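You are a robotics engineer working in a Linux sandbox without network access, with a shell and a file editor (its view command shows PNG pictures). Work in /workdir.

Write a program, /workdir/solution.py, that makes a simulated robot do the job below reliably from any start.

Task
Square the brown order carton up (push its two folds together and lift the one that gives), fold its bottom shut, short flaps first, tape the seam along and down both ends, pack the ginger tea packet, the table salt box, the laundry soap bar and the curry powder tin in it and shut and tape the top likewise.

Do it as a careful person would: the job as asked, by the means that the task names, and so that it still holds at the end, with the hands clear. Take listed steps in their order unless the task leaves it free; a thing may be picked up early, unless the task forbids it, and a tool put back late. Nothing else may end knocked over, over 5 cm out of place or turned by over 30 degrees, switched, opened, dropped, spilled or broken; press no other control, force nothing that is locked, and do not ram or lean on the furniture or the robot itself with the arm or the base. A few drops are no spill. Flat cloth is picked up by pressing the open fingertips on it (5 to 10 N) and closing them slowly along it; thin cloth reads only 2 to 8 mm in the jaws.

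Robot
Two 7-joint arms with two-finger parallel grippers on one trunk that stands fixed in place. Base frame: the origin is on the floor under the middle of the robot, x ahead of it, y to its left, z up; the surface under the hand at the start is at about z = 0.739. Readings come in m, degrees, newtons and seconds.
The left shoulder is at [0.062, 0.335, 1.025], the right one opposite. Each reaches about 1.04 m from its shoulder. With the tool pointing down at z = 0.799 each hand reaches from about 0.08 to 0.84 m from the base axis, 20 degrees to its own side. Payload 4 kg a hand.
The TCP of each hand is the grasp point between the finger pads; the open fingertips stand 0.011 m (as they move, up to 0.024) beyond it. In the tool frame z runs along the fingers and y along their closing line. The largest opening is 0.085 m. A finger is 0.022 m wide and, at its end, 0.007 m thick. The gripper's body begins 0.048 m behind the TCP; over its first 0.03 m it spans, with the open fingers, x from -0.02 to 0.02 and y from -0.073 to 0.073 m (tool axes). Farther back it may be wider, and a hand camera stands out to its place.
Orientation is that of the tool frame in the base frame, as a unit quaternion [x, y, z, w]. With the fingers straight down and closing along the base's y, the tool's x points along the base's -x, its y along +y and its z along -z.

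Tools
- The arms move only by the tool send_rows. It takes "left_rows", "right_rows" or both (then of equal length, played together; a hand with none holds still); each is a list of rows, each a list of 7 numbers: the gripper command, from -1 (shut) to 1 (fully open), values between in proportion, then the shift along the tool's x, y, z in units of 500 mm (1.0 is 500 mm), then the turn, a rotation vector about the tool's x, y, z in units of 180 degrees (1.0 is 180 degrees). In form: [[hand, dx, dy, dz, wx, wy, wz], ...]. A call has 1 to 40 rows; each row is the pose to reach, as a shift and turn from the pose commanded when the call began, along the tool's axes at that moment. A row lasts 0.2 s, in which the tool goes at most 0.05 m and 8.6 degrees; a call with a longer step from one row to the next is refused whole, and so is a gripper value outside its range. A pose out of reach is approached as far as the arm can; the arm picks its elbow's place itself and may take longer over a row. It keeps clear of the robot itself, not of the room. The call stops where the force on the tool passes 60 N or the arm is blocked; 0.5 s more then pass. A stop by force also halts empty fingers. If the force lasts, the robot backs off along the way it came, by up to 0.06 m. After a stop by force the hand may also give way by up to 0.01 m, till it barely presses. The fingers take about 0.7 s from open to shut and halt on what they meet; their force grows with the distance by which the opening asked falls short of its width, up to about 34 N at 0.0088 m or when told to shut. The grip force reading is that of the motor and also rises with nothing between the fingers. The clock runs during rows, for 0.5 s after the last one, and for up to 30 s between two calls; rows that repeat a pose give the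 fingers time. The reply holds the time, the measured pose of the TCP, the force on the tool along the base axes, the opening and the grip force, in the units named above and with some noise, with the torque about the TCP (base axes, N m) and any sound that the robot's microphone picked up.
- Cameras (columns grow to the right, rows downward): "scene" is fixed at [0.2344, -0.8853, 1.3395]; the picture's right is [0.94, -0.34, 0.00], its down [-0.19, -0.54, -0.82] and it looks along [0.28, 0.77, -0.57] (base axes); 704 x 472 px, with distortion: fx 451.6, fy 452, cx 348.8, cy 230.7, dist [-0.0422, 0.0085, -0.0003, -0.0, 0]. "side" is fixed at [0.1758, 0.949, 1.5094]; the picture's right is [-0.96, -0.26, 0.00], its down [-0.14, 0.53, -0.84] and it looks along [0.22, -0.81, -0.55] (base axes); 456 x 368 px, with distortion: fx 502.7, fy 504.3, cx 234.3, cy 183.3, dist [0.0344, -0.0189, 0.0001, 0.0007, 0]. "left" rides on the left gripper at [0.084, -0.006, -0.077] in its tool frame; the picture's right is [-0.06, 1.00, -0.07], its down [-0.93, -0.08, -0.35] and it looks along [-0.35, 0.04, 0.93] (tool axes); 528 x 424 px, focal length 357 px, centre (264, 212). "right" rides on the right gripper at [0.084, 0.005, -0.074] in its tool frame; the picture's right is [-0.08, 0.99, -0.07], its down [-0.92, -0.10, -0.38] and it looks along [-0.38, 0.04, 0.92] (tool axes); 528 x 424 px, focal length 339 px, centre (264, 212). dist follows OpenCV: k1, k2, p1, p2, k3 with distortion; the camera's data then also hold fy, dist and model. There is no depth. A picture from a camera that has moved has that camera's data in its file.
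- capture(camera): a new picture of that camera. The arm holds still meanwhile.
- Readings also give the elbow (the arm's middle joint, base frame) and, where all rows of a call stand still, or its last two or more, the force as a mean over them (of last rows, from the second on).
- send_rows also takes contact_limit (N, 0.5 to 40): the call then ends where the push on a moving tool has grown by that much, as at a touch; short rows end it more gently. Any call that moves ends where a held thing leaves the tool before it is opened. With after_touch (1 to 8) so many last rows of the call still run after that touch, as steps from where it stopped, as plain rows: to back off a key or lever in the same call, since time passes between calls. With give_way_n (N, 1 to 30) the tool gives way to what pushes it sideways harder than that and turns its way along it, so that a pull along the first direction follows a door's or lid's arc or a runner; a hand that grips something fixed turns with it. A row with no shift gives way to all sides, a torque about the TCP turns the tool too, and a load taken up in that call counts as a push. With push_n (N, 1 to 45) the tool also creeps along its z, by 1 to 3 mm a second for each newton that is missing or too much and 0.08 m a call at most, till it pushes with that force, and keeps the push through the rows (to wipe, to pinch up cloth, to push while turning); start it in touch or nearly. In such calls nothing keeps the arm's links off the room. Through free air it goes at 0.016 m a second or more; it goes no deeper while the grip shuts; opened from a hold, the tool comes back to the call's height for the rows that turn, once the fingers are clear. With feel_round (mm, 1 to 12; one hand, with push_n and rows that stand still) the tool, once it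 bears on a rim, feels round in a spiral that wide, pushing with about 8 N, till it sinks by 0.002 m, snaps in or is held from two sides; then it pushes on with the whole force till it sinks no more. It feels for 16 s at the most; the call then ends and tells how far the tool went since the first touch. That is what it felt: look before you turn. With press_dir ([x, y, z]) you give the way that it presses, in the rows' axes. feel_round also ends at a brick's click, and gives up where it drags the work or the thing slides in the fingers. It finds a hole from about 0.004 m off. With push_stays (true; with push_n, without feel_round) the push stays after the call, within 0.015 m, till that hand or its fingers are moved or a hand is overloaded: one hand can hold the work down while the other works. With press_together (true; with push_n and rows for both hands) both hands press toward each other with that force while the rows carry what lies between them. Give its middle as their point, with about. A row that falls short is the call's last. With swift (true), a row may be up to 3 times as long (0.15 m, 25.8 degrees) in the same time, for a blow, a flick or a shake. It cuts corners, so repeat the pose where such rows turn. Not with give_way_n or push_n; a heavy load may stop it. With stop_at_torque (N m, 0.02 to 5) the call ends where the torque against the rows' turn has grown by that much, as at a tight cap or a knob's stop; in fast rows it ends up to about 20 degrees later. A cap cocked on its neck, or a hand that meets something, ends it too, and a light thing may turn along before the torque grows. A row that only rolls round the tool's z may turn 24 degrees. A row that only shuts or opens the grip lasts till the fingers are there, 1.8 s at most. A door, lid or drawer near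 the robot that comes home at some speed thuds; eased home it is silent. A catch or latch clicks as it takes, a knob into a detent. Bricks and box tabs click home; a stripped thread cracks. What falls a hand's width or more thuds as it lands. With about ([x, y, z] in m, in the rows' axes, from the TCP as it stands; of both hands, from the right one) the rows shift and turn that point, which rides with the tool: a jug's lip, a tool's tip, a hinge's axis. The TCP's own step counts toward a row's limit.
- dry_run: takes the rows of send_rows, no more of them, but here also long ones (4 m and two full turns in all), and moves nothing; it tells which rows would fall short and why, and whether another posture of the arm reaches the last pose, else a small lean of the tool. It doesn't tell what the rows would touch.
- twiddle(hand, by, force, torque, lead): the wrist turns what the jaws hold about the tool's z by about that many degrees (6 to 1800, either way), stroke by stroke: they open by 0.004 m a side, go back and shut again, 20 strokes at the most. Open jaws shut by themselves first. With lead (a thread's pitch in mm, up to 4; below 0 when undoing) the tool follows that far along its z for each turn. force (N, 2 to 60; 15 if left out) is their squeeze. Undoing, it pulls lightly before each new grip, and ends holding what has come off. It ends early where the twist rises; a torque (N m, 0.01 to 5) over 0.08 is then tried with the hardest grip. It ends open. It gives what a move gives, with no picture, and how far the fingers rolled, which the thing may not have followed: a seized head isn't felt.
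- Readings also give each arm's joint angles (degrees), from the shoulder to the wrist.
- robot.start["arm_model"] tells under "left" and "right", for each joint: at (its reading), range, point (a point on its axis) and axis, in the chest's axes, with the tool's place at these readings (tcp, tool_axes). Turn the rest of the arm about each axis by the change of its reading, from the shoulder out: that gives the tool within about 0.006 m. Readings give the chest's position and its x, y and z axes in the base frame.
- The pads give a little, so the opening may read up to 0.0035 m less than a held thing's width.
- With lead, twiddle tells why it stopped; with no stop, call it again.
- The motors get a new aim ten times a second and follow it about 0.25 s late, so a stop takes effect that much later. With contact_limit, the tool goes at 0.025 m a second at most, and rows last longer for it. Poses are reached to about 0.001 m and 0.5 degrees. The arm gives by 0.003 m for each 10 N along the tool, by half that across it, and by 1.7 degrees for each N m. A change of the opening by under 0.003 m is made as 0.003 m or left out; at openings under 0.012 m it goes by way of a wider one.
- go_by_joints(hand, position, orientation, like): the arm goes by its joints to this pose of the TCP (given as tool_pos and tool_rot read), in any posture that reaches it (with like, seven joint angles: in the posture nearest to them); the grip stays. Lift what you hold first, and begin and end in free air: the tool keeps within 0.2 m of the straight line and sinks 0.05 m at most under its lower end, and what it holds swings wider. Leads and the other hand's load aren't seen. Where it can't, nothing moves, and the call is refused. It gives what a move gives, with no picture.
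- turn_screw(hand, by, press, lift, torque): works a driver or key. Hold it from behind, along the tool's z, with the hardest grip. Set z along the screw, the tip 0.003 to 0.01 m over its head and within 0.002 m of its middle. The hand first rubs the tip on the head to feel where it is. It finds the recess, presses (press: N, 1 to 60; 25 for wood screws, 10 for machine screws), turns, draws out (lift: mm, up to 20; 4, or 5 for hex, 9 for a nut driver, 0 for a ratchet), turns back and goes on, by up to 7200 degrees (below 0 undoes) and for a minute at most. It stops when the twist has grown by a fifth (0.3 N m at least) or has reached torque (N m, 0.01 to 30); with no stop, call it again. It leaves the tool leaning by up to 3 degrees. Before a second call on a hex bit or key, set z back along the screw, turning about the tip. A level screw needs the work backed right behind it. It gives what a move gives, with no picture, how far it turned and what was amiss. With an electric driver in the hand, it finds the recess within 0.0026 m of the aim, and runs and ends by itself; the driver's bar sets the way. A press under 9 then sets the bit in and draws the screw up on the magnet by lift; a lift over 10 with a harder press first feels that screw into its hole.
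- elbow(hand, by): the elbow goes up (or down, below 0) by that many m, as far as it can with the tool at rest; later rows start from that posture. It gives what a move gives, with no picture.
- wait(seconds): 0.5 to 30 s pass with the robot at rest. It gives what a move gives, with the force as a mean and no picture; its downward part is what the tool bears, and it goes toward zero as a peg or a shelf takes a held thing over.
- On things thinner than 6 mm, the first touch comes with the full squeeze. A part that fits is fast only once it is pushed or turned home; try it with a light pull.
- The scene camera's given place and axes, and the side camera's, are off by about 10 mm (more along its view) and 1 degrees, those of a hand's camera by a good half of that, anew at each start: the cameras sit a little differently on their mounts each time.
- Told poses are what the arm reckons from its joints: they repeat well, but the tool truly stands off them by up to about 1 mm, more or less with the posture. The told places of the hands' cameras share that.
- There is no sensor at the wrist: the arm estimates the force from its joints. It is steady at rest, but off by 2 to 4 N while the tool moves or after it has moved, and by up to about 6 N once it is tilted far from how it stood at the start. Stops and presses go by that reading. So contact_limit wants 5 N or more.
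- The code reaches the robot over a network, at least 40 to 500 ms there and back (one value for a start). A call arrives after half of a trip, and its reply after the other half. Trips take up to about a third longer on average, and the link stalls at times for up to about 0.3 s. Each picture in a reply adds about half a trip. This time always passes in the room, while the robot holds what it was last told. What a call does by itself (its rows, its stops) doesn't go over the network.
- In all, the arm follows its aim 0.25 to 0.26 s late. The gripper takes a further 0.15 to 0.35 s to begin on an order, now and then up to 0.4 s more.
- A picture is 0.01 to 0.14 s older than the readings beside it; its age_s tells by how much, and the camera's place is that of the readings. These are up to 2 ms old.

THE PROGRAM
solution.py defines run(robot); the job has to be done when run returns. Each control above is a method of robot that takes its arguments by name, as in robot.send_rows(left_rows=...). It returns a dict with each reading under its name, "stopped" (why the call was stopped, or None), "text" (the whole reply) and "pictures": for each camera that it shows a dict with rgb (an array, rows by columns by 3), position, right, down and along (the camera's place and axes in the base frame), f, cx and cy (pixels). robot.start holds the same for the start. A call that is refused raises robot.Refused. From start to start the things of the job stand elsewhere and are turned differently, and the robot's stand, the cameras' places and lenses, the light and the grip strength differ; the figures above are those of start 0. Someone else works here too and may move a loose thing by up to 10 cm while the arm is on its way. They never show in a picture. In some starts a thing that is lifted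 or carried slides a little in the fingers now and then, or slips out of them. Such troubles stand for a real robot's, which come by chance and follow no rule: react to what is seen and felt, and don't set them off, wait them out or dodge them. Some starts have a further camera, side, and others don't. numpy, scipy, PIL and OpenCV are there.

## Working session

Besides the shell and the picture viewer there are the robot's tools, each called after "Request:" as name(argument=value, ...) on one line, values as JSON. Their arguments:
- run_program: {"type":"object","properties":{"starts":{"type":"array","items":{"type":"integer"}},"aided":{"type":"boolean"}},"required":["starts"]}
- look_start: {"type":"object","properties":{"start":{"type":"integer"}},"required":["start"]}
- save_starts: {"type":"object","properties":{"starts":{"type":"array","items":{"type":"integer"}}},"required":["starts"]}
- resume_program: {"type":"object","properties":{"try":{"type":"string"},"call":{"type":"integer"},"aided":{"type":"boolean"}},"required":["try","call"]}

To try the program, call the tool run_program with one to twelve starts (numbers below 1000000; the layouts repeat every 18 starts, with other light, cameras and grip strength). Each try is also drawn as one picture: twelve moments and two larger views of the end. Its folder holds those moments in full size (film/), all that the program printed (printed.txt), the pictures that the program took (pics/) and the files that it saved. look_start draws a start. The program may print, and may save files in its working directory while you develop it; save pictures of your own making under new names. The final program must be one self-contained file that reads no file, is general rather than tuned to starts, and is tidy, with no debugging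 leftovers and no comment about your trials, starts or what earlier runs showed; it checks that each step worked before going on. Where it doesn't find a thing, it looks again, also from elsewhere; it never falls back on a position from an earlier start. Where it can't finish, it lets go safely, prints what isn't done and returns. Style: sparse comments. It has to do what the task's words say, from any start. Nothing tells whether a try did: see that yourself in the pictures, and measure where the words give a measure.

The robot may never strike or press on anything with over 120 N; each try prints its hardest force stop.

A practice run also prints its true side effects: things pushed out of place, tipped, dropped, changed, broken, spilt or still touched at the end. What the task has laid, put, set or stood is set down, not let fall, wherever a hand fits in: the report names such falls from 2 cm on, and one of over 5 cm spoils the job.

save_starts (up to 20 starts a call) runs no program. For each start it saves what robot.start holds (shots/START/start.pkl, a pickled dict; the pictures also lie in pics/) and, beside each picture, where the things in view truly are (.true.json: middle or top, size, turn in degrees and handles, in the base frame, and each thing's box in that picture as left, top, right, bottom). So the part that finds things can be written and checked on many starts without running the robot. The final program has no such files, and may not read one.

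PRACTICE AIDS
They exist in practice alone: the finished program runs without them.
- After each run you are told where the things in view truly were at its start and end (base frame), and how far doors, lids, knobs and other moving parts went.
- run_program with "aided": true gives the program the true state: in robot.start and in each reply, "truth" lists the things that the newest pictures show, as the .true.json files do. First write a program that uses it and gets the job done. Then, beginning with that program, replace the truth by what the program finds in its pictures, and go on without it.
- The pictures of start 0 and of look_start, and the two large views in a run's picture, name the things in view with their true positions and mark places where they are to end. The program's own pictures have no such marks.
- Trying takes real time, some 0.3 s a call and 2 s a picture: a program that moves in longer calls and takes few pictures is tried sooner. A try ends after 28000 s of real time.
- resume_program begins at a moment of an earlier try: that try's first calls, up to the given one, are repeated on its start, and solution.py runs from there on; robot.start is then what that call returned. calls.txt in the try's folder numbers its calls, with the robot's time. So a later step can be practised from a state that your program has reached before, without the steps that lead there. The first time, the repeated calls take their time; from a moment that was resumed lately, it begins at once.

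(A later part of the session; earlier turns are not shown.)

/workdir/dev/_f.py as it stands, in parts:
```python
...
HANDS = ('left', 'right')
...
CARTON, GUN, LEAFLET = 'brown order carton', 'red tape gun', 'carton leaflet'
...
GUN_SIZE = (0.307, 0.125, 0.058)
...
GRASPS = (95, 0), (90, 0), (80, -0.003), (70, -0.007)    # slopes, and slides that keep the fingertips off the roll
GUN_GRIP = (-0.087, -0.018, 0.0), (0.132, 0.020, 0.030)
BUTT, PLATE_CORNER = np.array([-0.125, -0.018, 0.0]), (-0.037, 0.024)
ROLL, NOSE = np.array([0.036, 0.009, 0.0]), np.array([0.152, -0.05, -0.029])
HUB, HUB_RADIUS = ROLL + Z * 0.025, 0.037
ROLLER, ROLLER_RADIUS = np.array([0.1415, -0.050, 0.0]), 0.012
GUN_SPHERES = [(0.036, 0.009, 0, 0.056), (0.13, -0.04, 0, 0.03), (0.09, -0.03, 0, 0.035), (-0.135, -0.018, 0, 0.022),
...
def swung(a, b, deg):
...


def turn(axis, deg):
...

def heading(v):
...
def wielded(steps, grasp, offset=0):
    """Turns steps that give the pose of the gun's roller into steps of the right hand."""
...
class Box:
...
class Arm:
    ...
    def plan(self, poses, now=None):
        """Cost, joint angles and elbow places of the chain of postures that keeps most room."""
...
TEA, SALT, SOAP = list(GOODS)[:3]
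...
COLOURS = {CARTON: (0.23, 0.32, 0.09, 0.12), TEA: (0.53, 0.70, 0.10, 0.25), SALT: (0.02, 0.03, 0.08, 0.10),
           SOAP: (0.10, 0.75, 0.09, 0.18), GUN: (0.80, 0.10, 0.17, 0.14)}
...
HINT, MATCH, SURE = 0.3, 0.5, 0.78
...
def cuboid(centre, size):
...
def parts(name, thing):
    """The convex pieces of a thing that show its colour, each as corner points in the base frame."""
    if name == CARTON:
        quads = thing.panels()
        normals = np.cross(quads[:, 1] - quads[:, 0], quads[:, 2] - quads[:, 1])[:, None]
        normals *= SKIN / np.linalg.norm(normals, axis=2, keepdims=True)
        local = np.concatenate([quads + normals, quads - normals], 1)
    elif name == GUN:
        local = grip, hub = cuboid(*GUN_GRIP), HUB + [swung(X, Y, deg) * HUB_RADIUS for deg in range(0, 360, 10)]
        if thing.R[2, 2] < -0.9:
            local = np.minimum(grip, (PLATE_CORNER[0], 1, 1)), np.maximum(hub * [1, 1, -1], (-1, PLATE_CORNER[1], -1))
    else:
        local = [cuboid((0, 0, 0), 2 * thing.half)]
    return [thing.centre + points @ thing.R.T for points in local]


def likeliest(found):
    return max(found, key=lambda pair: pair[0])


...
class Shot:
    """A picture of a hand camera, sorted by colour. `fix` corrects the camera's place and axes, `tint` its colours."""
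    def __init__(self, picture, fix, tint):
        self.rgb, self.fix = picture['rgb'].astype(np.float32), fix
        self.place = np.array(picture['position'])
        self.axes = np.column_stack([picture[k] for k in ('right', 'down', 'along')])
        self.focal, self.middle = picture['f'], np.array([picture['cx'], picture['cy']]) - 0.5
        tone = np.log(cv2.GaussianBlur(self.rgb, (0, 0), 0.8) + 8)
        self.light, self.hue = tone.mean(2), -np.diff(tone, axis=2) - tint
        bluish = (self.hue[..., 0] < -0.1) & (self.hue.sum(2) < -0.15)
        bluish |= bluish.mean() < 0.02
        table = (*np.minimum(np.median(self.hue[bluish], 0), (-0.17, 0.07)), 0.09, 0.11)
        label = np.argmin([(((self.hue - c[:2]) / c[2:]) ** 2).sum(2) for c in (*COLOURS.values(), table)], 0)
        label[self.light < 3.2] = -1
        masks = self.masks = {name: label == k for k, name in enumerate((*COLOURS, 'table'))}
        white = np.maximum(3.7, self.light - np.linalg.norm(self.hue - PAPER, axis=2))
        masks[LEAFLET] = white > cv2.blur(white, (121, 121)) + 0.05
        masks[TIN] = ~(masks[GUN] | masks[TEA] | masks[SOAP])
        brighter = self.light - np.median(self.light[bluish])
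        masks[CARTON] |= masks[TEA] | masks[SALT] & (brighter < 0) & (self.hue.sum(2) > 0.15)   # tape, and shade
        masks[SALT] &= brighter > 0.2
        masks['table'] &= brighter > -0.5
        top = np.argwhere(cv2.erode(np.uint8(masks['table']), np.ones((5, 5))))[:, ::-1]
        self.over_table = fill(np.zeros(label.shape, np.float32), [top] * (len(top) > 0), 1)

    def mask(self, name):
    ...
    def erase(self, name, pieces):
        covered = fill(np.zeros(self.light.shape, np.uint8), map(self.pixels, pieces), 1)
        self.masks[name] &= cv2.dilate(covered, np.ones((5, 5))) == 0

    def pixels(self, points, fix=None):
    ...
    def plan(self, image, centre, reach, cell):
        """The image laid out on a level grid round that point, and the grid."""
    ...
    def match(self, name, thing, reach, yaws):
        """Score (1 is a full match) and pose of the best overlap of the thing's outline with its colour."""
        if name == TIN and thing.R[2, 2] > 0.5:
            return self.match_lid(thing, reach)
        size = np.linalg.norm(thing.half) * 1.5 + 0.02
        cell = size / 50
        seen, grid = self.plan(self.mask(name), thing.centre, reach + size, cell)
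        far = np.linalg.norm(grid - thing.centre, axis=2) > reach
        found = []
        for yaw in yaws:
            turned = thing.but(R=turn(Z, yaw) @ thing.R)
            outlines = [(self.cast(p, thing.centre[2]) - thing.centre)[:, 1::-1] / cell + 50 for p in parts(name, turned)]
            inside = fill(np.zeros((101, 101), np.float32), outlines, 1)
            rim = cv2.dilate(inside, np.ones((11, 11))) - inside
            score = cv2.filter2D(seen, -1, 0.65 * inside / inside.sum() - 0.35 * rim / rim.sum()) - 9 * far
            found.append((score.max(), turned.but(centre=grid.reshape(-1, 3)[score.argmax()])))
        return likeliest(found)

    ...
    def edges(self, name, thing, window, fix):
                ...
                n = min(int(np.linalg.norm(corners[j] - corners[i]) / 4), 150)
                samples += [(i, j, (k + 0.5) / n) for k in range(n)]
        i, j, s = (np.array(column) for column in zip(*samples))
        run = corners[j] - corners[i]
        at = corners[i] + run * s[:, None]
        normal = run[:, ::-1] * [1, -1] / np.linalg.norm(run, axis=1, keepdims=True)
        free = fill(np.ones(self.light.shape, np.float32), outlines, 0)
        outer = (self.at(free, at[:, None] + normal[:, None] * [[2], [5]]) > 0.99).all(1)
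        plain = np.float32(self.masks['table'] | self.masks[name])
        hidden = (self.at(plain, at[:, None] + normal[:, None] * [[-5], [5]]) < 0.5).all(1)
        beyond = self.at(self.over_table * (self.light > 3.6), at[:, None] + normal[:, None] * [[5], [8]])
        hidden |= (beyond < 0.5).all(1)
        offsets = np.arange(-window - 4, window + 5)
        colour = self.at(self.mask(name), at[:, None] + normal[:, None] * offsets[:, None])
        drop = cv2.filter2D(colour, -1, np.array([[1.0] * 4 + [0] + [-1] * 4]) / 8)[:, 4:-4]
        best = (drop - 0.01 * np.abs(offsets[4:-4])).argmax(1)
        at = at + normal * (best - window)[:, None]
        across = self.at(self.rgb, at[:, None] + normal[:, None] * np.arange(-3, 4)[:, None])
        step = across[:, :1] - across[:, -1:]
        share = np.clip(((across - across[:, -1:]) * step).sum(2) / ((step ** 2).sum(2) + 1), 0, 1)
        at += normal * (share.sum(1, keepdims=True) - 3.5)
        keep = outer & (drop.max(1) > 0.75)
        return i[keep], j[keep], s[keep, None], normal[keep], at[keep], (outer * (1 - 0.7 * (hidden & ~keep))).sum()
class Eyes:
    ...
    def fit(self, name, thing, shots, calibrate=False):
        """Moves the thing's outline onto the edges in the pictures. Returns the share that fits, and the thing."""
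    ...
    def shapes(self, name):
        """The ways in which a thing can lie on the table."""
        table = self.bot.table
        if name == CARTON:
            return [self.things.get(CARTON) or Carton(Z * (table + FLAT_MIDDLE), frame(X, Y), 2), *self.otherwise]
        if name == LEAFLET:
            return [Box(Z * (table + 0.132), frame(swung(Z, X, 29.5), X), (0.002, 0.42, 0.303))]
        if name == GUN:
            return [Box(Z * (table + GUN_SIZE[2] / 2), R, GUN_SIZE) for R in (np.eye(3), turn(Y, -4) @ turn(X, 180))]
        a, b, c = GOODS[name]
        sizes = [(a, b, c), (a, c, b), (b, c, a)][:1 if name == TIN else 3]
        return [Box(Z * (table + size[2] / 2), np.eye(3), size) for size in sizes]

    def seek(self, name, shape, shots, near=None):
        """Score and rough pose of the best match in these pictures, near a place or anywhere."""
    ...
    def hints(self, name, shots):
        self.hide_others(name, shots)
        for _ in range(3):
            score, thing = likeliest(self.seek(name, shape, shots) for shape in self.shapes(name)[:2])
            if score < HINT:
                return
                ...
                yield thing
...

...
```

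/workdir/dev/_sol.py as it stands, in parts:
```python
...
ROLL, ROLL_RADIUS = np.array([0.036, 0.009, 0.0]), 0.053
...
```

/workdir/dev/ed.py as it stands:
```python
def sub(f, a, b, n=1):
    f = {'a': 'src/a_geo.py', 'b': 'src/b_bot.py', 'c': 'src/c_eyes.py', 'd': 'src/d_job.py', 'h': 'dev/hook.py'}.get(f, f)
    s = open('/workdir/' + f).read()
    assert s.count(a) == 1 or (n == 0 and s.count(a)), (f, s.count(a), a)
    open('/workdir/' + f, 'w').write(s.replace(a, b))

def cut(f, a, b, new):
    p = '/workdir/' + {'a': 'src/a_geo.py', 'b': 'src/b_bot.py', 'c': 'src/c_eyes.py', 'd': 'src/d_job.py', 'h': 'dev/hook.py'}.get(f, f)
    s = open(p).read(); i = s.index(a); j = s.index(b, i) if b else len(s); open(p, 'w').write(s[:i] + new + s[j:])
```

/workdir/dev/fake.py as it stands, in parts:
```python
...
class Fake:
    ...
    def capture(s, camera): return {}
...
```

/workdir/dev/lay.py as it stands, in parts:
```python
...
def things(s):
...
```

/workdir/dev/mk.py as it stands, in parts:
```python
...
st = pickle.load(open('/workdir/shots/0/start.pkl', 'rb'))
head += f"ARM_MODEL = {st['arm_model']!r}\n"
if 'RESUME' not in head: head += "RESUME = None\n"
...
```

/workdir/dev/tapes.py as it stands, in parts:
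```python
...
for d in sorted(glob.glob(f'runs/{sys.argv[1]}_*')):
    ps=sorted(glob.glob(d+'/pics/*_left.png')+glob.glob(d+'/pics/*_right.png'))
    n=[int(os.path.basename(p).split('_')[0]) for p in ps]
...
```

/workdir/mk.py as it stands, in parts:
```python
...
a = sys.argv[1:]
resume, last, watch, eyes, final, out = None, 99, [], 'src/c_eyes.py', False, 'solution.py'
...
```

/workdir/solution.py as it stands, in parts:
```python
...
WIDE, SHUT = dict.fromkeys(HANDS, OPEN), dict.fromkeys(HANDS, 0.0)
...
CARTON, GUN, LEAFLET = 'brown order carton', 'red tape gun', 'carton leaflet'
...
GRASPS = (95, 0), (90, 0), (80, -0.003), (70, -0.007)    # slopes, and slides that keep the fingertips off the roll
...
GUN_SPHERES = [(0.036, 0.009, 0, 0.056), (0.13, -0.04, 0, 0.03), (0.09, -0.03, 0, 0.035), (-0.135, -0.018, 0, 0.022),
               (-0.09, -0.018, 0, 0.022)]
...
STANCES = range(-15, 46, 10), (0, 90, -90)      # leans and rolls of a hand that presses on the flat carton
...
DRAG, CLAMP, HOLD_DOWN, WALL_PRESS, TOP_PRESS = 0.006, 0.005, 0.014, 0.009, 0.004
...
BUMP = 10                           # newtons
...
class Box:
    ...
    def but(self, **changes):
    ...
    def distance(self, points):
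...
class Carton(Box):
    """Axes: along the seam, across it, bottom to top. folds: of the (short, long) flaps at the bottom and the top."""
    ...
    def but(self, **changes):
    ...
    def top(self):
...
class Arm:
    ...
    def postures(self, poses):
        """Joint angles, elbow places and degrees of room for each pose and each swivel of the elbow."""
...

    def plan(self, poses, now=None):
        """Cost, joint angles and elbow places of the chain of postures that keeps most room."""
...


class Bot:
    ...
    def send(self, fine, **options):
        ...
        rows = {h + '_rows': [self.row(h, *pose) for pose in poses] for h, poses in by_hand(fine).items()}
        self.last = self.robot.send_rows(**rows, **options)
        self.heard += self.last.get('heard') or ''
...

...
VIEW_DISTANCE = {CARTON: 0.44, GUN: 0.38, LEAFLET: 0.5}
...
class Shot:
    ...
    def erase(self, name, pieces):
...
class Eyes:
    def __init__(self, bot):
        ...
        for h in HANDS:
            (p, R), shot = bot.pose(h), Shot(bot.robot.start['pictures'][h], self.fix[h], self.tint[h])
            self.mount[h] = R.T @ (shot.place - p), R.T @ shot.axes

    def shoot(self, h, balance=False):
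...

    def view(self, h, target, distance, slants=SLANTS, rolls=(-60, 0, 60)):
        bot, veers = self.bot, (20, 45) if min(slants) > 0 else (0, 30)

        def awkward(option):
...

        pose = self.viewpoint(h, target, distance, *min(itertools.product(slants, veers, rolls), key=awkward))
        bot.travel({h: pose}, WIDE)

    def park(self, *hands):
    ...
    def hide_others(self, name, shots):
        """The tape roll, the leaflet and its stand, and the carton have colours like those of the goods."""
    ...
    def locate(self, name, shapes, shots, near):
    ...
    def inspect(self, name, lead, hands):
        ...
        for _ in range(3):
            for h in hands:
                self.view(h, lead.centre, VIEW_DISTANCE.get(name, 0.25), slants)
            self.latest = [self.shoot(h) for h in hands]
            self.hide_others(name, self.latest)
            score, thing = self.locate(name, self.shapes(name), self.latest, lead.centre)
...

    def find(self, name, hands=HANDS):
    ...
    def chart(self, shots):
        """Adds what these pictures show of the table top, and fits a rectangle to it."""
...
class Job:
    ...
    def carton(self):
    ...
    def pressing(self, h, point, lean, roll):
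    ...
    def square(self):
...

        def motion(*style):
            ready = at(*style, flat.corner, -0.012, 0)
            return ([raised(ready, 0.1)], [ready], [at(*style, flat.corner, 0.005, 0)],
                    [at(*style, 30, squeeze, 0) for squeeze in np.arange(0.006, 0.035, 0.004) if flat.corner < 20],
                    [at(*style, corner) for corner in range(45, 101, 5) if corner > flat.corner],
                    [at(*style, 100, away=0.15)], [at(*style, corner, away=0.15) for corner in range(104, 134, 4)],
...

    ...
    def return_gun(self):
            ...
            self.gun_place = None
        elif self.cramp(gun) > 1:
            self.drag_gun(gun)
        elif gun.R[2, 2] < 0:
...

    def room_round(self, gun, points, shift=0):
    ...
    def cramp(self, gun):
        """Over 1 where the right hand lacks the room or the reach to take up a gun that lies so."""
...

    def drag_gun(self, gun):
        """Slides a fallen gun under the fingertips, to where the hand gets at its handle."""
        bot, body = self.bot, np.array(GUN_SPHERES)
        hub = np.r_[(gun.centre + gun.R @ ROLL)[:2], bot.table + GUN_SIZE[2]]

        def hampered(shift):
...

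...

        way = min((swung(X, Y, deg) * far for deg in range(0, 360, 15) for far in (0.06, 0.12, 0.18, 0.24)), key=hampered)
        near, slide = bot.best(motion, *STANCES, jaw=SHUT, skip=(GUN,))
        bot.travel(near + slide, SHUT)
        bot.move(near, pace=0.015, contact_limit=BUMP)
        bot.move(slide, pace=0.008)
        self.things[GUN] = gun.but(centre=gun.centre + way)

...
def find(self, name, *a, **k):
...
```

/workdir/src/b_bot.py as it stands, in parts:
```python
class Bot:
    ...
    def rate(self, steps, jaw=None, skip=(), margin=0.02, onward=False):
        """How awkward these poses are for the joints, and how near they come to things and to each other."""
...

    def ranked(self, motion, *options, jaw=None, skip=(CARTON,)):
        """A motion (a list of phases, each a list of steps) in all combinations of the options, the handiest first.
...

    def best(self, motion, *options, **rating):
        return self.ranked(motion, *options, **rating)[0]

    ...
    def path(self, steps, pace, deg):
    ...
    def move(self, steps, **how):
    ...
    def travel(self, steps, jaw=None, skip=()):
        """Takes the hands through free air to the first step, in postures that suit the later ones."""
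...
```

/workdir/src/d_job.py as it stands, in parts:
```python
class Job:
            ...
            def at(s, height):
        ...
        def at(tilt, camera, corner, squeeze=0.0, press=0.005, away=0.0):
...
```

```bash
cd /workdir && cp keep/final_v3.py solution.py; cat dev/x_fallen.py | head -40; cat dev/x_slip.py | head -30; cat runs/090_start3063/pics/000_right.json | tr -d ' \n' | cut -c1-500; echo; ls runs/090_start3063/pics/*_right.png | xargs -n1 basename | tail -52 | tr '\n' ' ' | sed 's/_right.png//g'; echo; sed -n 455,500p runs/090_start3063/calls.txt | sed 's/send_rows/r/; s/capture/c/; s/ s / /' | tr '\n' '|'; sed -n 150,225p src/a_geo.py | grep -n "def \|class " 
```

```text
_seal = Job.seal
def seal(self):
    Job.seal = _seal
    if getattr(self, 'patched', 0): return _seal(self)
    self.patched = 1; bot = self.bot
    bot.last = bot.robot.start; bot.aim = {h: bot.pose(h) for h in HANDS}; bot.jaw = dict(SHUT)
    self.eyes.otherwise = [self.carton.folded(90, 50)]; self.things[CARTON] = self.carton.folded(90, 90); self.gun_place = self.things[GUN]
    raise Trouble('fallen')
Job.seal = seal
TRIES = 3

_put, DROPPED = Job.put, []
def put(self, name, place, height, opening, leeway=0.04):
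    bot, (h,) = self.bot, place
    if name != GUN and name not in DROPPED:
        DROPPED.append(name)
        bot.travel([raised(place, height), place], skip=(name,))
        bot.move(raised(place, 0.055), pace=0.01)
        bot.jaw[h] = opening
        bot.send([{h: bot.aim[h]}] * 4)
    return _put(self, name, place, height, opening, leeway)
Job.put = put
{"position":[0.4139,-0.421,1.0872],"right":[-0.0416,0.9991,0.0068],"down":[0.9149,0.0354,0.402],"along":[0.4014,0.0229,-0.9156],"f":325.9,"cx":264.0,"cy":212.0,"age_s":0.043}

250 252 255 258 261 263 305 309 314 340 369 386 398 418 440 450 462 484 488 514 517 519 522 524 528 530 570 574 582 588 591 602 606 613 619 621 631 635 643 650 653 663 667 675 682 684 696 700 708 714 716 727 
455 1043.1 r|456 1043.9 r|457 1044.0 c|458 1048.2 r|459 1049.7 r|460 1049.8 c|461 1053.0 r|462 1053.1 c|463 1057.5 r|464 1059.1 r|465 1059.2 c|466 1062.2 r|467 1062.3 c|468 1063.8 elbow|469 1068.0 r|470 1069.0 r|471 1069.1 c|472 1070.6 r|473 1070.7 c|474 1073.6 r|475 1075.2 r|476 1076.4 r|477 1078.2 r|478 1080.0 r|479 1082.0 r|480 1083.6 r|481 1086.0 r|482 1088.8 r|483 1091.5 r|484 1094.3 r|485 1097.1 r|486 1099.9 r|487 1102.7 r|488 1105.3 r|489 1107.9 r|490 1110.5 r|491 1113.1 r|492 1114.7 r|493 1116.5 r|494 1118.3 r|495 1120.5 r|496 1122.3 r|497 1123.5 r|498 1126.1 r|499 1128.1 r|500 1132.2 r|3:def twists(name):
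7:def gun_grasp(slope, slide, aside=0.0):
12:def gun_spheres(grasp):
16:def held_gun(pose, grasp):
21:def wielded(steps, grasp, offset=0):
26:class Box:
27:    def __init__(self, centre, R, size):
30:    def but(self, **changes):
33:    def spine(self):
36:    def distance(self, points):
41:class Carton(Box):
44:    def __init__(self, centre, R, corner=90, folds=((0, 0), (0, 0))):
48:    def but(self, **changes):
51:    def folded(self, *upper):
54:    def sheared(self, corner):
59:    def lean(self):
63:    def top(self):
66:    def panels(self):
```

```bash
cd /workdir && sed -n 500,530p runs/090_start3063/calls.txt | sed 's/send_rows/r/; s/capture/c/; s/ s / /' | tr '\n' '|'; sed -n 150,192p src/a_geo.py; python3 - <<'E'
import cv2,numpy as np
ims=[cv2.imread(f'/workdir/runs/090_start3063/pics/{n}_right.png') for n in (570,574,582,588,591,602)]
ims=[cv2.resize(i,(396,318)) for i in ims]
cv2.imwrite('/workdir/dev/edge_views.png',np.vstack([np.hstack(ims[:3]),np.hstack(ims[3:])]))
E
```

```text
500 1132.2 r|501 1132.7 r|502 1135.3 r|503 1137.1 r|504 1140.8 r|505 1145.7 r|506 1149.2 r|507 1151.6 r|508 1153.5 r|509 1154.3 r|510 1154.4 c|511 1154.7 c|512 1158.4 r|513 1159.4 r|514 1160.2 r|515 1160.3 c|516 1163.8 r|517 1164.6 r|518 1166.9 r|519 1167.0 c|520 1170.3 r|521 1172.6 r|522 1173.9 elbow|523 1174.0 c|524 1176.9 r|525 1178.5 r|526 1178.6 c|527 1180.5 r|528 1183.1 r|529 1183.2 c|530 1187.1 r|

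def twists(name):
    return range(0, 360, 20 if name == TIN else 180)


def gun_grasp(slope, slide, aside=0.0):
    """Pose of the tool in the gun's axes."""
    return HANDLE + (slide, aside, 0), frame(swung(X, -Z, slope), X)


def gun_spheres(grasp):
    return [(*(grasp[1].T @ (p - grasp[0])), radius) for *p, radius in GUN_SPHERES]


def held_gun(pose, grasp):
    R = pose[1] @ grasp[1].T
    return Box(pose[0] - R @ grasp[0], R, GUN_SIZE)


def wielded(steps, grasp, offset=0):
    """Turns steps that give the pose of the gun's roller into steps of the right hand."""
    return [{**step, 'right': carried(grasp, ROLLER, *shifted(step['right'], offset))} for step in steps]


class Box:
    def __init__(self, centre, R, size):
        self.centre, self.R, self.half = np.array(centre, float), R, np.array(size) / 2

    def but(self, **changes):
        return Box(**{'centre': self.centre, 'R': self.R, 'size': 2 * self.half, **changes})

    def spine(self):
        return self.centre + np.outer((-1, 0, 1), self.R[:, 0] * (self.half[0] - self.half[1]))

    def distance(self, points):
        q = np.abs((points - self.centre) @ self.R) - self.half
        return np.linalg.norm(np.maximum(q, 0), axis=-1) + np.minimum(q.max(-1), 0)


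class Carton(Box):
    """Axes: along the seam, across it, bottom to top. folds: of the (short, long) flaps at the bottom and the top."""
```

View /workdir/dev/edge_views.png

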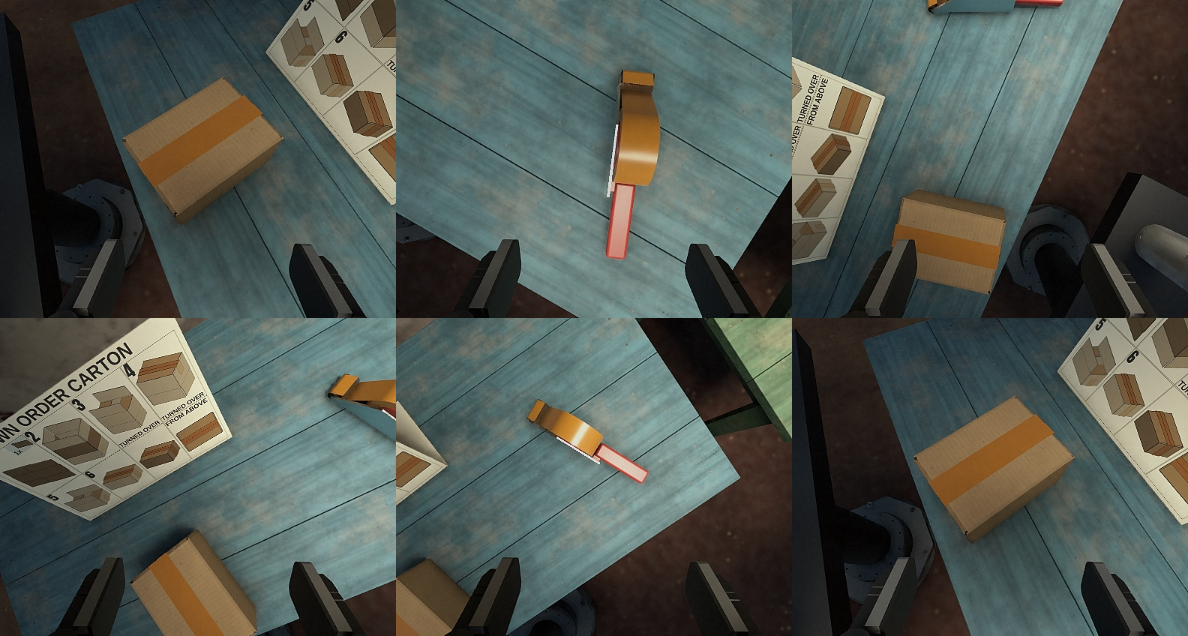

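```bash
cd /workdir && python3 - <<'E'
exec(open('dev/ed.py').read())
sub('a', "HUB, HUB_RADIUS = ROLL + Z * 0.025, 0.037\n", "HUB, HUB_RADIUS, ROLL_RADIUS = ROLL + Z * 0.025, 0.037, 0.054\n")
sub('a', "def wielded(steps", "def on_edge(gun):\n    return abs(gun.R[2, 2]) < 0.5\n\n\ndef wielded(steps")
sub('c', """        local = grip, hub = cuboid(*GUN_GRIP), HUB + [swung(X, Y, deg) * HUB_RADIUS for deg in range(0, 360, 10)]
        if thing.R[2, 2] < -0.9:
""", """        circle = np.array([swung(X, Y, deg) for deg in range(0, 360, 10)])
        local = grip, hub = cuboid(*GUN_GRIP), HUB + circle * HUB_RADIUS
        if on_edge(thing):
            tape = np.r_[ROLL + circle * ROLL_RADIUS, ROLLER + circle * ROLLER_RADIUS]
            local = grip, np.r_[tape + HUB * Z, tape - HUB * Z]
        elif thing.R[2, 2] < 0:
""")
sub('c', "def likeliest(found):", '''def colour(name, thing):
    """A tape gun on its edge shows its glossy tape in place of its red hub."""
    return 'any' if name == GUN and on_edge(thing) else name


def likeliest(found):''')
sub('c', "        masks['table'] &= brighter > -0.5\n", "        masks['table'] &= brighter > -0.5\n        masks['any'] = np.any([masks[name] for name in COLOURS], 0)\n")
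sub('c', "        self.masks[name] &= cv2.dilate(covered, np.ones((5, 5))) == 0\n", "        for key in (name, 'any'):\n            self.masks[key] &= cv2.dilate(covered, np.ones((5, 5))) == 0\n")
sub('c', "self.plan(self.mask(name), thing.centre", "self.plan(self.mask(colour(name, thing)), thing.centre")
sub('c', "self.masks['table'] | self.masks[name])", "self.masks['table'] | self.masks[colour(name, thing)])")
sub('c', """        colour = self.at(self.mask(name), at[:, None] + normal[:, None] * offsets[:, None])
        drop = cv2.filter2D(colour, -1,""", """        inside = self.at(self.mask(colour(name, thing)), at[:, None] + normal[:, None] * offsets[:, None])
        drop = cv2.filter2D(inside, -1,""")
sub('c', """            return [Box(Z * (table + GUN_SIZE[2] / 2), R, GUN_SIZE) for R in (np.eye(3), turn(Y, -4) @ turn(X, 180))]
""", """            return [Box(Z * (table + height), turn(Y, -pitch) @ turn(X, roll), GUN_SIZE) for height, pitch, roll in GUN_RESTS]
""")
sub('a', "GUN_GRIP = ", "GUN_RESTS = (0.029, 0, 0), (0.029, 4, 180), (0.045, 6.6, 90)    # height, pitch and roll on its plate, roll and edge\nGUN_GRIP = ")
sub('c', "for shape in self.shapes(name)[:2])", "for shape in self.shapes(name)[:2 + (name == GUN)])")
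E
./mk.py -f -o dev/cand.py; cat > dev/edge_test.py <<'E'
import sys, glob, json, os, types, pickle
from multiprocessing import Pool
exec(open('/workdir/dev/cand.py').read())
cv2.setNumThreads(1)
def load(p):
    d = json.load(open(p[:-4] + '.json')); d['rgb'] = cv2.imread(p)[..., ::-1]; return d
TAB_Z = {3054: .731, 3055: .748, 3056: .735, 3057: .739, 3058: .731, 3059: .744, 3060: .7385, 3061: .739, 3062: .749, 3063: .734}
def one(d):
    s = int(d.split('start')[1]); out = []
    ps = sorted(glob.glob(d + '/pics/*_right.png'))
    tint = Shot(load(ps[1]), np.zeros(6), 0).tint()
    e = Eyes.__new__(Eyes); e.bot = types.SimpleNamespace(table=TAB_Z.get(s, 0.74)); e.things = {}; e.fix = {h: np.zeros(6) for h in HANDS}
    for p in ps:
        j = json.load(open(p[:-4] + '.json')); aim = np.array(j['position']) + 0.38 * np.array(j['along'])
        if abs(aim[2] - e.bot.table - 0.029) > 0.022: continue
        shot = Shot(load(p), e.fix['right'], tint)
        rough = [e.seek(GUN, sh, [shot], aim) for sh in e.shapes(GUN)]
        fine = [e.fit(GUN, t, [shot]) if sc > HINT else (sc, t) for sc, t in rough]
        tot = [a[0] / 2 + b[0] for a, b in zip(rough, fine)]; k = int(np.argmax(tot))
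        out.append(f"{os.path.basename(p)[:3]}:{'FUE'[k]}{fine[k][0] * 100:.0f}+{(tot[k] - sorted(tot)[1]) * 100:.0f}{'fue'[np.argsort(tot)[1]]}" + f"@{(fine[k][1].centre[:2] * 1000).round().astype(int)}{heading(fine[k][1].R[:, 0]):.0f}" * (k == 2))
    return f'{d[5:]} ' + ' '.join(out)
with Pool(6) as P:
    for r in P.map(one, sorted(sum((glob.glob(f'runs/{a}*') for a in sys.argv[1:]), []))): print(r[:400])
E
time python3 dev/edge_test.py 090 085_start3026
```

```text
085_start3026 000:F90+43u 057:F95+55e
090_start3054 059:F93+43u 133:F93+42u 340:F95+71e 400:F95+73e 614:F95+70e 683:F95+72e
090_start3055 000:E24+12u@[ 456 -230]111 051:F97+54u 231:F99+81e 285:F100+57u 477:F100+84e 529:F100+56u
090_start3056 065:F87+41u 165:E18+53u@[ 404 -135]80 273:F84+72e 346:F87+45u 602:F88+77e 659:F85+78e
090_start3057 072:F99+86e 303:F100+53u 360:F100+49u 551:F99+83e 602:F100+82e
090_start3058 054:F99+76e 267:F100+75e 291:U52+39e 293:U95+82e 315:F100+76e 341:F100+76e 401:F100+76e 605:F100+76e 664:F100+77e
090_start3059 058:F74+52e 125:F75+55e 190:F75+34u 246:F75+55e 307:F73+54e
090_start3060 000:F51+27e 065:F78+72e 255:F81+62e 313:F80+62e 552:F81+62e 575:F80+37u 596:F80+58e 621:F82+65e 672:F80+63e
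090_start3061 063:F93+50u 086:E16+53u@[ 435 -206]91 131:E16+52u@[ 435 -208]92 260:F94+51u 316:F94+56u 531:F94+50u 583:F94+50u
090_start3062 000:F86+58e 055:F95+85e 261:F92+85e 316:F92+83e 517:F89+70e 568:F89+71e
090_start3063 055:F94+74e 250:F93+71e 309:F94+73e 517:F93+70e 574:E71+101u@[ 646 -678]28 606:E72+96u@[ 645 -678]28 635:E71+99u@[ 646 -678]28 667:E70+101u@[ 645 -678]28 700:E71+99u@[ 646 -678]28
real	0m21.451s
user	0m41.087s
sys	0m0.675s
```

```bash
cd /workdir && cat > dev/edge_draw.py <<'E'
import sys, glob, json, os, types
exec(open('/workdir/dev/cand.py').read())
def load(p):
    d = json.load(open(p[:-4] + '.json')); d['rgb'] = cv2.imread(p)[..., ::-1]; return d
d = 'runs/090_start3063'; ps = sorted(glob.glob(d + '/pics/*_right.png')); tint = Shot(load(ps[1]), np.zeros(6), 0).tint()
e = Eyes.__new__(Eyes); e.bot = types.SimpleNamespace(table=0.734); e.things = {}; e.fix = {h: np.zeros(6) for h in HANDS}
ims = []
for n in (574, 591, 727):
    p = f'{d}/pics/{n}_right.png'; shot = Shot(load(p), e.fix['right'], tint)
    sc, t = e.seek(GUN, e.shapes(GUN)[2], [shot], np.array([.64, -.66, .76])); f, t = e.fit(GUN, t, [shot]); print(n, round(sc, 2), round(f, 2), t.centre.round(3), round(heading(t.R[:, 0])))
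    im = cv2.imread(p); m = np.uint8((shot.mask('any') + 1) * 100)[..., None].repeat(3, 2)
    c = shot.pixels(t.centre).astype(int); both = []
    for a in (im, m):
        a = np.ascontiguousarray(a)
        for q in parts(GUN, t): cv2.polylines(a, [cv2.convexHull(shot.pixels(q).round().astype(np.int32))], True, (0, 255, 0), 1)
        both.append(cv2.getRectSubPix(a, (240, 300), (int(c[0]), int(c[1]))))
    ims.append(np.vstack(both))
cv2.imwrite('dev/edge_fit.png', np.hstack(ims))
E
python3 dev/edge_draw.py
```

```text
574 0.82 0.71 [ 0.646 -0.678  0.779] 28
591 0.87 0.84 [ 0.637 -0.665  0.779] 28
727 0.12 0.0 [ 0.547 -0.475  0.779] 162
```

View /workdir/dev/edge_fit.png

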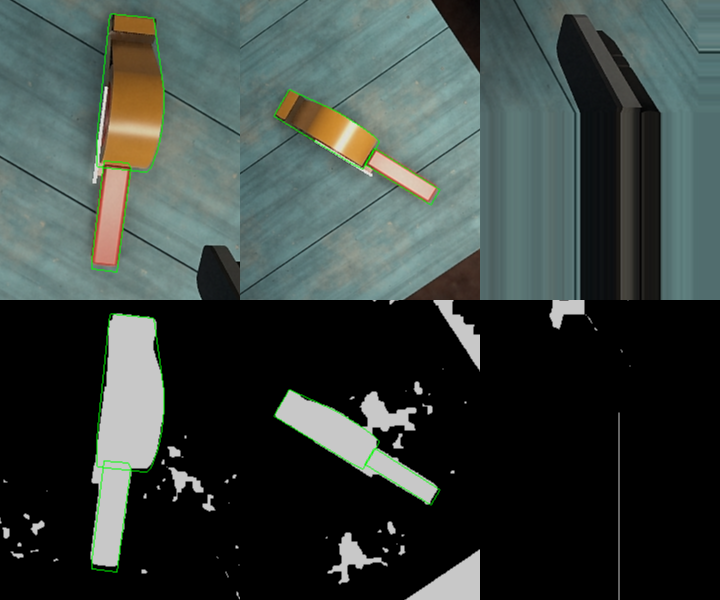

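```bash
cd /workdir && grep -h "!! way view" $(find runs/07* runs/08* -name log.txt) | grep -oE "[lr]S[0-9]+" | tr -d 'lrS' | sort -n | tail -12 | tr '\n' ' '; echo; cat > /tmp/salt.py <<'E'
import sys, glob, json, os, types
exec(open('/workdir/dev/cand.py').read())
def load(p):
    d = json.load(open(p[:-4] + '.json')); d['rgb'] = cv2.imread(p)[..., ::-1]; return d
rows = []
for s, tz in ((3059, .744), (3054, .731)):
    d = f'runs/090_start{s}'; ims = []
    for h in HANDS:
        ps = sorted(glob.glob(d + f'/pics/*_{h}.png')); tint = Shot(load(ps[4]), np.zeros(6), 0).tint()
        shot = Shot(load(ps[6]), np.zeros(6), tint); im = cv2.imread(ps[6]); im[shot.mask(SALT) > 0] = (255, 0, 255)
        ims.append(cv2.resize(im, (440, 353)))
    rows.append(np.hstack(ims))
cv2.imwrite('dev/salt_mask.png', np.vstack(rows))
E
python3 /tmp/salt.py
```

```text
174 180 246 247 247 100001 100002 100047 100051 100442 
```

View /workdir/dev/salt_mask.png

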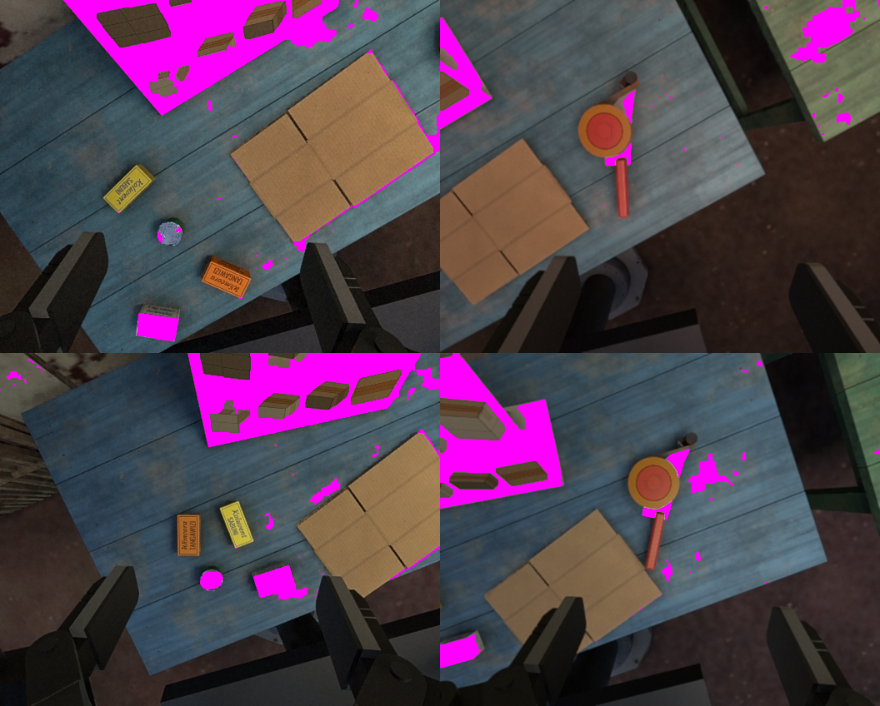

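```bash
cd /workdir && cmp solution.py keep/final_v3.py && echo "solution = v3"; diff -rq src keep/src_v4
cat > /tmp/salt2.py <<'E'
import sys, glob, json, os, types
exec(open('/workdir/dev/cand.py').read())
def load(p):
    d = json.load(open(p[:-4] + '.json')); d['rgb'] = cv2.imread(p)[..., ::-1]; return d
for s, tz in ((3059, .744), (3054, .731)):
    d = f'runs/090_start{s}'; shots = []
    e = Eyes.__new__(Eyes); e.bot = types.SimpleNamespace(table=tz); e.things = {}; e.fix = {h: np.zeros(6) for h in HANDS}; e.seen = np.float32(0); e.otherwise = []
    for h in HANDS:
        ps = sorted(glob.glob(d + f'/pics/*_{h}.png')); tint = Shot(load(ps[4]), np.zeros(6), 0).tint()
        shots.append(Shot(load(ps[6]), e.fix[h], tint))
    e.chart(shots); print(s, 'top', e.top.centre.round(2), (2 * e.top.half).round(2))
    e.things[CARTON] = e.locate(CARTON, e.shapes(CARTON), shots, None)[1]
    for name, k in ((LEAFLET, 8), (GUN, 10 if s == 3059 else 9)):
        e.things[name] = likeliest([e.locate(name, e.shapes(name), [Shot(load(p), e.fix['right'], tint)], None) for p in ps[8:11]])[1]
    e.hide_others(SALT, shots)
    for _ in range(5):
        score, thing = likeliest(e.seek(SALT, shape, shots) for shape in e.shapes(SALT)[:2])
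        print('  ', round(score, 2), thing.centre.round(2), 'on table', e.top.distance(thing.centre) < 0)
        for shot in shots: shot.erase(SALT, parts(SALT, thing))
E
python3 /tmp/salt2.py
```

```text
solution = v3
Files src/a_geo.py and keep/src_v4/a_geo.py differ
Files src/c_eyes.py and keep/src_v4/c_eyes.py differ
3059 top [ 0.68 -0.12  0.74] [0.66 1.56 2.  ]
   0.6 [ 0.76 -0.87  0.77] on table True
   0.59 [0.28 0.41 0.77] on table True
   0.46 [ 0.78 -0.09  0.77] on table True
   0.09 [ 0.93 -0.66  0.77] on table True
   0.09 [ 0.93 -0.66  0.77] on table True
3054 top [ 0.65 -0.14  0.73] [0.71 1.3  2.  ]
   0.81 [0.39 0.09 0.76] on table True
   0.49 [ 0.64 -0.59  0.76] on table True
   0.2 [0.43 0.25 0.76] on table True
   0.1 [ 0.93 -0.58  0.76] on table True
   0.1 [ 0.93 -0.58  0.76] on table True
```

```bash
cd /workdir && python3 - <<'E'
exec(open('dev/ed.py').read())
cut('b', "    def ranked(self", "    def best(self", '''    def ordered(self, choices, cost):
        """The cheapest first. After stops, chance has a say, so that one choice is not tried over and over."""
        chance = np.random.default_rng(self.stops)
        return sorted(choices, key=lambda choice: cost(choice) + chance.random() * 70 * min(self.stops, 4))

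    def ranked(self, motion, *options, jaw=None, skip=(CARTON,)):
        """A motion (a list of phases, each a list of steps) in all combinations of the options, the handiest first."""
        return self.ordered(itertools.starmap(motion, itertools.product(*options)),
                            lambda phases: self.rate(sum(phases, []), jaw, skip))

''')
sub('c', """rolls=(-60, 0, 60)):
        bot, veers""", '''rolls=(-60, 0, 60)):
        """Returns whether the target lies near enough for that hand to look at it."""
        bot, veers''')
sub('c', """*min(itertools.product(slants, veers, rolls), key=awkward))
        bot.travel({h: pose}, WIDE)
""", """*bot.ordered(itertools.product(slants, veers, rolls), awkward)[0])
        if not bot.arm[h].reaches(pose):
            return False
        bot.travel({h: pose}, WIDE)
        return True
""")
sub('a', "    def plan(self, poses, now=None):", """    def reaches(self, pose):
        return self.postures([pose])[2].max() > 0

    def plan(self, poses, now=None):""")
sub('c', """            for h in hands:
                self.view(h, lead.centre, VIEW_DISTANCE.get(name, 0.25), slants)
            self.latest = [self.shoot(h) for h in hands]
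""", """            looking = [h for h in hands if self.view(h, lead.centre, VIEW_DISTANCE.get(name, 0.25), slants)]
            if not looking:
                break
            self.latest = [self.shoot(h) for h in looking]
""")
sub('d', """        elif self.cramp(gun) > 1:
""", """        elif on_edge(gun):
            self.tip_gun(gun)
        elif self.cramp(gun) > 1:
""")
sub('d', """    def drag_gun(self, gun):
        \"\"\"Slides a fallen gun under the fingertips, to where the hand gets at its handle.\"\"\"
        bot, body = self.bot, np.array(GUN_SPHERES)
        hub = np.r_[(gun.centre + gun.R @ ROLL)[:2], bot.table + GUN_SIZE[2]]
""", '''    def stroke_gun(self, start, way):
        """Lowers the right hand's shut fingertips to a point and moves them slowly from there."""
        def motion(*style):
            return [[self.pressing('right', start + way * s + Z * z, *style) for s, z in phase]
                    for phase in ([(0, 0.096), (0, 0.016)], [(0, 0), (0.5, 0), (1, 0), (1, 0.076)])]

        bot = self.bot
        near, slide = bot.best(motion, *STANCES, jaw=SHUT, skip=(GUN,))
        bot.travel(near + slide, SHUT)
        bot.move(near, pace=0.015, contact_limit=BUMP)
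        bot.move(slide, pace=0.008)

    def tip_gun(self, gun):
        """Eases over a gun that came down on its edge, onto its plate if there is room on that side."""
        roll = gun.centre + gun.R @ ROLL

        def lack(way):
            return max(0, 0.06 - self.room_round(gun, ROLL, way * 0.08), 0.06 + self.eyes.top.distance(roll + way * 0.08))

        way = min((-gun.R[:, 2], gun.R[:, 2]), key=lack)
        self.stroke_gun(roll + Z * 0.035 - way * 0.07, way * 0.105)
        self.things[GUN] = gun.but(centre=gun.centre + way * 0.07)

    def drag_gun(self, gun):
        """Slides a fallen gun under the fingertips, to where the hand gets at its handle."""
        body, hub = np.array(GUN_SPHERES), np.r_[(gun.centre + gun.R @ ROLL)[:2], self.bot.table + GUN_SIZE[2]]
''')
sub('d', """        def motion(*style):
            return [[self.pressing('right', hub + way * s + Z * z, *style) for s, z in phase]
                    for phase in ([(0, 0.09), (0, 0.01)], [(0, -DRAG), (0.5, -DRAG), (1, -DRAG), (1, 0.07)])]

""", "")
sub('d', """key=hampered)
        near, slide = bot.best(motion, *STANCES, jaw=SHUT, skip=(GUN,))
        bot.travel(near + slide, SHUT)
        bot.move(near, pace=0.015, contact_limit=BUMP)
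        bot.move(slide, pace=0.008)
""", """key=hampered)
        self.stroke_gun(hub - Z * DRAG, way)
""")
E
./mk.py -f -o dev/cand.py && diff keep/final_v4.py dev/cand.py | grep -c '^[<>]'; grep -n -A4 "def best" src/b_bot.py | head; 
cat > dev/x_edge.py <<'E'

def steps(self):
    bot, eyes = self.bot, self.eyes
    bot.table = 0.734
    self.things[CARTON] = Carton(np.array([0.499, -0.138, 0.787]), turn(Z, 15), 90, ((90, 90), (90, 90)))
    self.station, self.seam, self.gun_style = self.carton.centre, swung(X, Y, 195), GRASPS[0]
    eyes.park(*HANDS)
    eyes.chart([eyes.shoot(h, balance=True) for h in HANDS])
    eyes.find(LEAFLET, ['right'])
    self.things[GUN] = self.gun_place = Box((0.648, -0.617, 0.763), turn(Z, 16), GUN_SIZE)
    return [('gun', self.return_gun, self.gun_is_back)]
Job.steps = steps
_run = run
def run(robot):
    pics = {h: robot.capture(camera=h)['pictures'][h] for h in HANDS}
    robot.start['pictures'] = pics
    robot.start.setdefault('arm_model', ARM_MODEL)
    _run(robot)
E
python3 - <<'E'
import pickle,glob
s=pickle.load(open(sorted(glob.glob('/workdir/shots/*/start.pkl'))[0],'rb'))
open('/workdir/dev/x_edge.py','a').write('ARM_MODEL = '+repr(s['arm_model'])+'\n')
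E
./mk.py -l 0 -w scene,stroke_gun dev/x_edge.py && python3 -c "import ast;ast.parse(open('/workdir/solution.py').read())"
```

```text
103
75:    def best(self, motion, *options, **rating):
76-        return self.ranked(motion, *options, **rating)[0]
77-
78-    def each(self, motion, *options, **rating):
79-        """The best motion of two hands that each have their own choice of the options."""
```

Request:
resume_program(try="090_start3063", call=511, aided=true)

```text
start 3063: the program ran to its end; ended at 2075 s after 504 calls; force stops 0; side effects: none; picture: runs/092_start3063/film.png
truly, at the start (base frame, m): brown order carton middle [0.518, -0.25, 0.736], turned -60.0 degrees; ginger tea packet middle [0.63, -0.049, 0.752], turned -38.0 degrees; brown order carton inside top [0.48, -0.272, 0.813], turned -60.0 degrees; table salt box middle [0.438, -0.014, 0.754], turned 134.0 degrees; laundry soap bar middle [0.71, 0.183, 0.751], turned -52.0 degrees; curry powder tin middle [0.564, 0.078, 0.755], turned -47.0 degrees; brown order carton back bottom flap middle [0.517, -0.424, 0.745], turned to 0.0 degrees (shut 90.0, open 0.0); brown order carton right bottom flap middle [0.536, -0.448, 0.739], turned to -0.0 degrees (shut 90.0, open 0.0); brown order carton back wall middle [0.594, -0.379, 0.745], turned to 178.0 degrees (shut 90.0, open 0.0); brown order carton front bottom flap middle [0.442, -0.295, 0.736], turned to 0.0 degrees (shut 90.0, open 0.0); brown order carton left bottom flap middle [0.43, -0.267, 0.742], turned to 0.0 degrees (shut 90.0, open 0.0); brown order carton back top flap middle [0.671, -0.335, 0.745], turned to 0.0 degrees (shut 90.0, open 0.0); brown order carton left wall middle [0.503, -0.224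, 0.742], turned to 2.0 degrees (shut 90.0, open 0.0); red tape gun middle [0.648, -0.617, 0.763], turned 16.0 degrees; brown order carton front top flap middle [0.595, -0.205, 0.736], turned to 0.0 degrees (shut 90.0, open 0.0); brown order carton left top flap middle [0.577, -0.181, 0.742], turned to 0.0 degrees (shut 90.0, open 0.0)
truly, at the end (base frame, m): brown order carton middle [0.48, -0.063, 0.787], turned 15.0 degrees; ginger tea packet middle [0.463, -0.148, 0.759], turned -75.0 degrees; brown order carton inside top [0.499, -0.138, 0.742], turned 15.0 degrees; table salt box middle [0.463, -0.148, 0.797], turned 104.0 degrees; laundry soap bar middle [0.537, -0.129, 0.758], turned -76.0 degrees; curry powder tin middle [0.538, -0.131, 0.796], turned -122.0 degrees
truly, parts that move: brown order carton back bottom flap turns from 90 (shut) to 0 (open) degrees: 0 at the start, 0 to 90.3 on the way, 90 at the end; brown order carton right bottom flap turns from 90 (shut) to 0 (open) degrees: -0 at the start, -0.2 to 95.1 on the way, 89.7 at the end; brown order carton back wall turns from 90 (shut) to 0 (open) degrees: 178 at the start, 46.9 to 178 on the way, 90.4 at the end; brown order carton front bottom flap turns from 90 (shut) to 0 (open) degrees: 0 at the start, 0 to 90.6 on the way, 90 at the end; brown order carton left bottom flap turns from 90 (shut) to 0 (open) degrees: 0 at the start, -0.1 to 94.1 on the way, 89.7 at the end; brown order carton back top flap turns from 90 (shut) to 0 (open) degrees: 0 at the start, -79.8 to 90.3 on the way, 90.3 at the end; brown order carton left wall turns from 90 (shut) to 0 (open) degrees: 2 at the start, 2 to 133.1 on the way, 89.6 at the end; brown order carton front top flap turns from 90 (shut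) to 0 (open) degrees: 0 at the start, -78.7 to 90.7 on the way, 90.3 at the end
reached 0 gun setbacks 10
```

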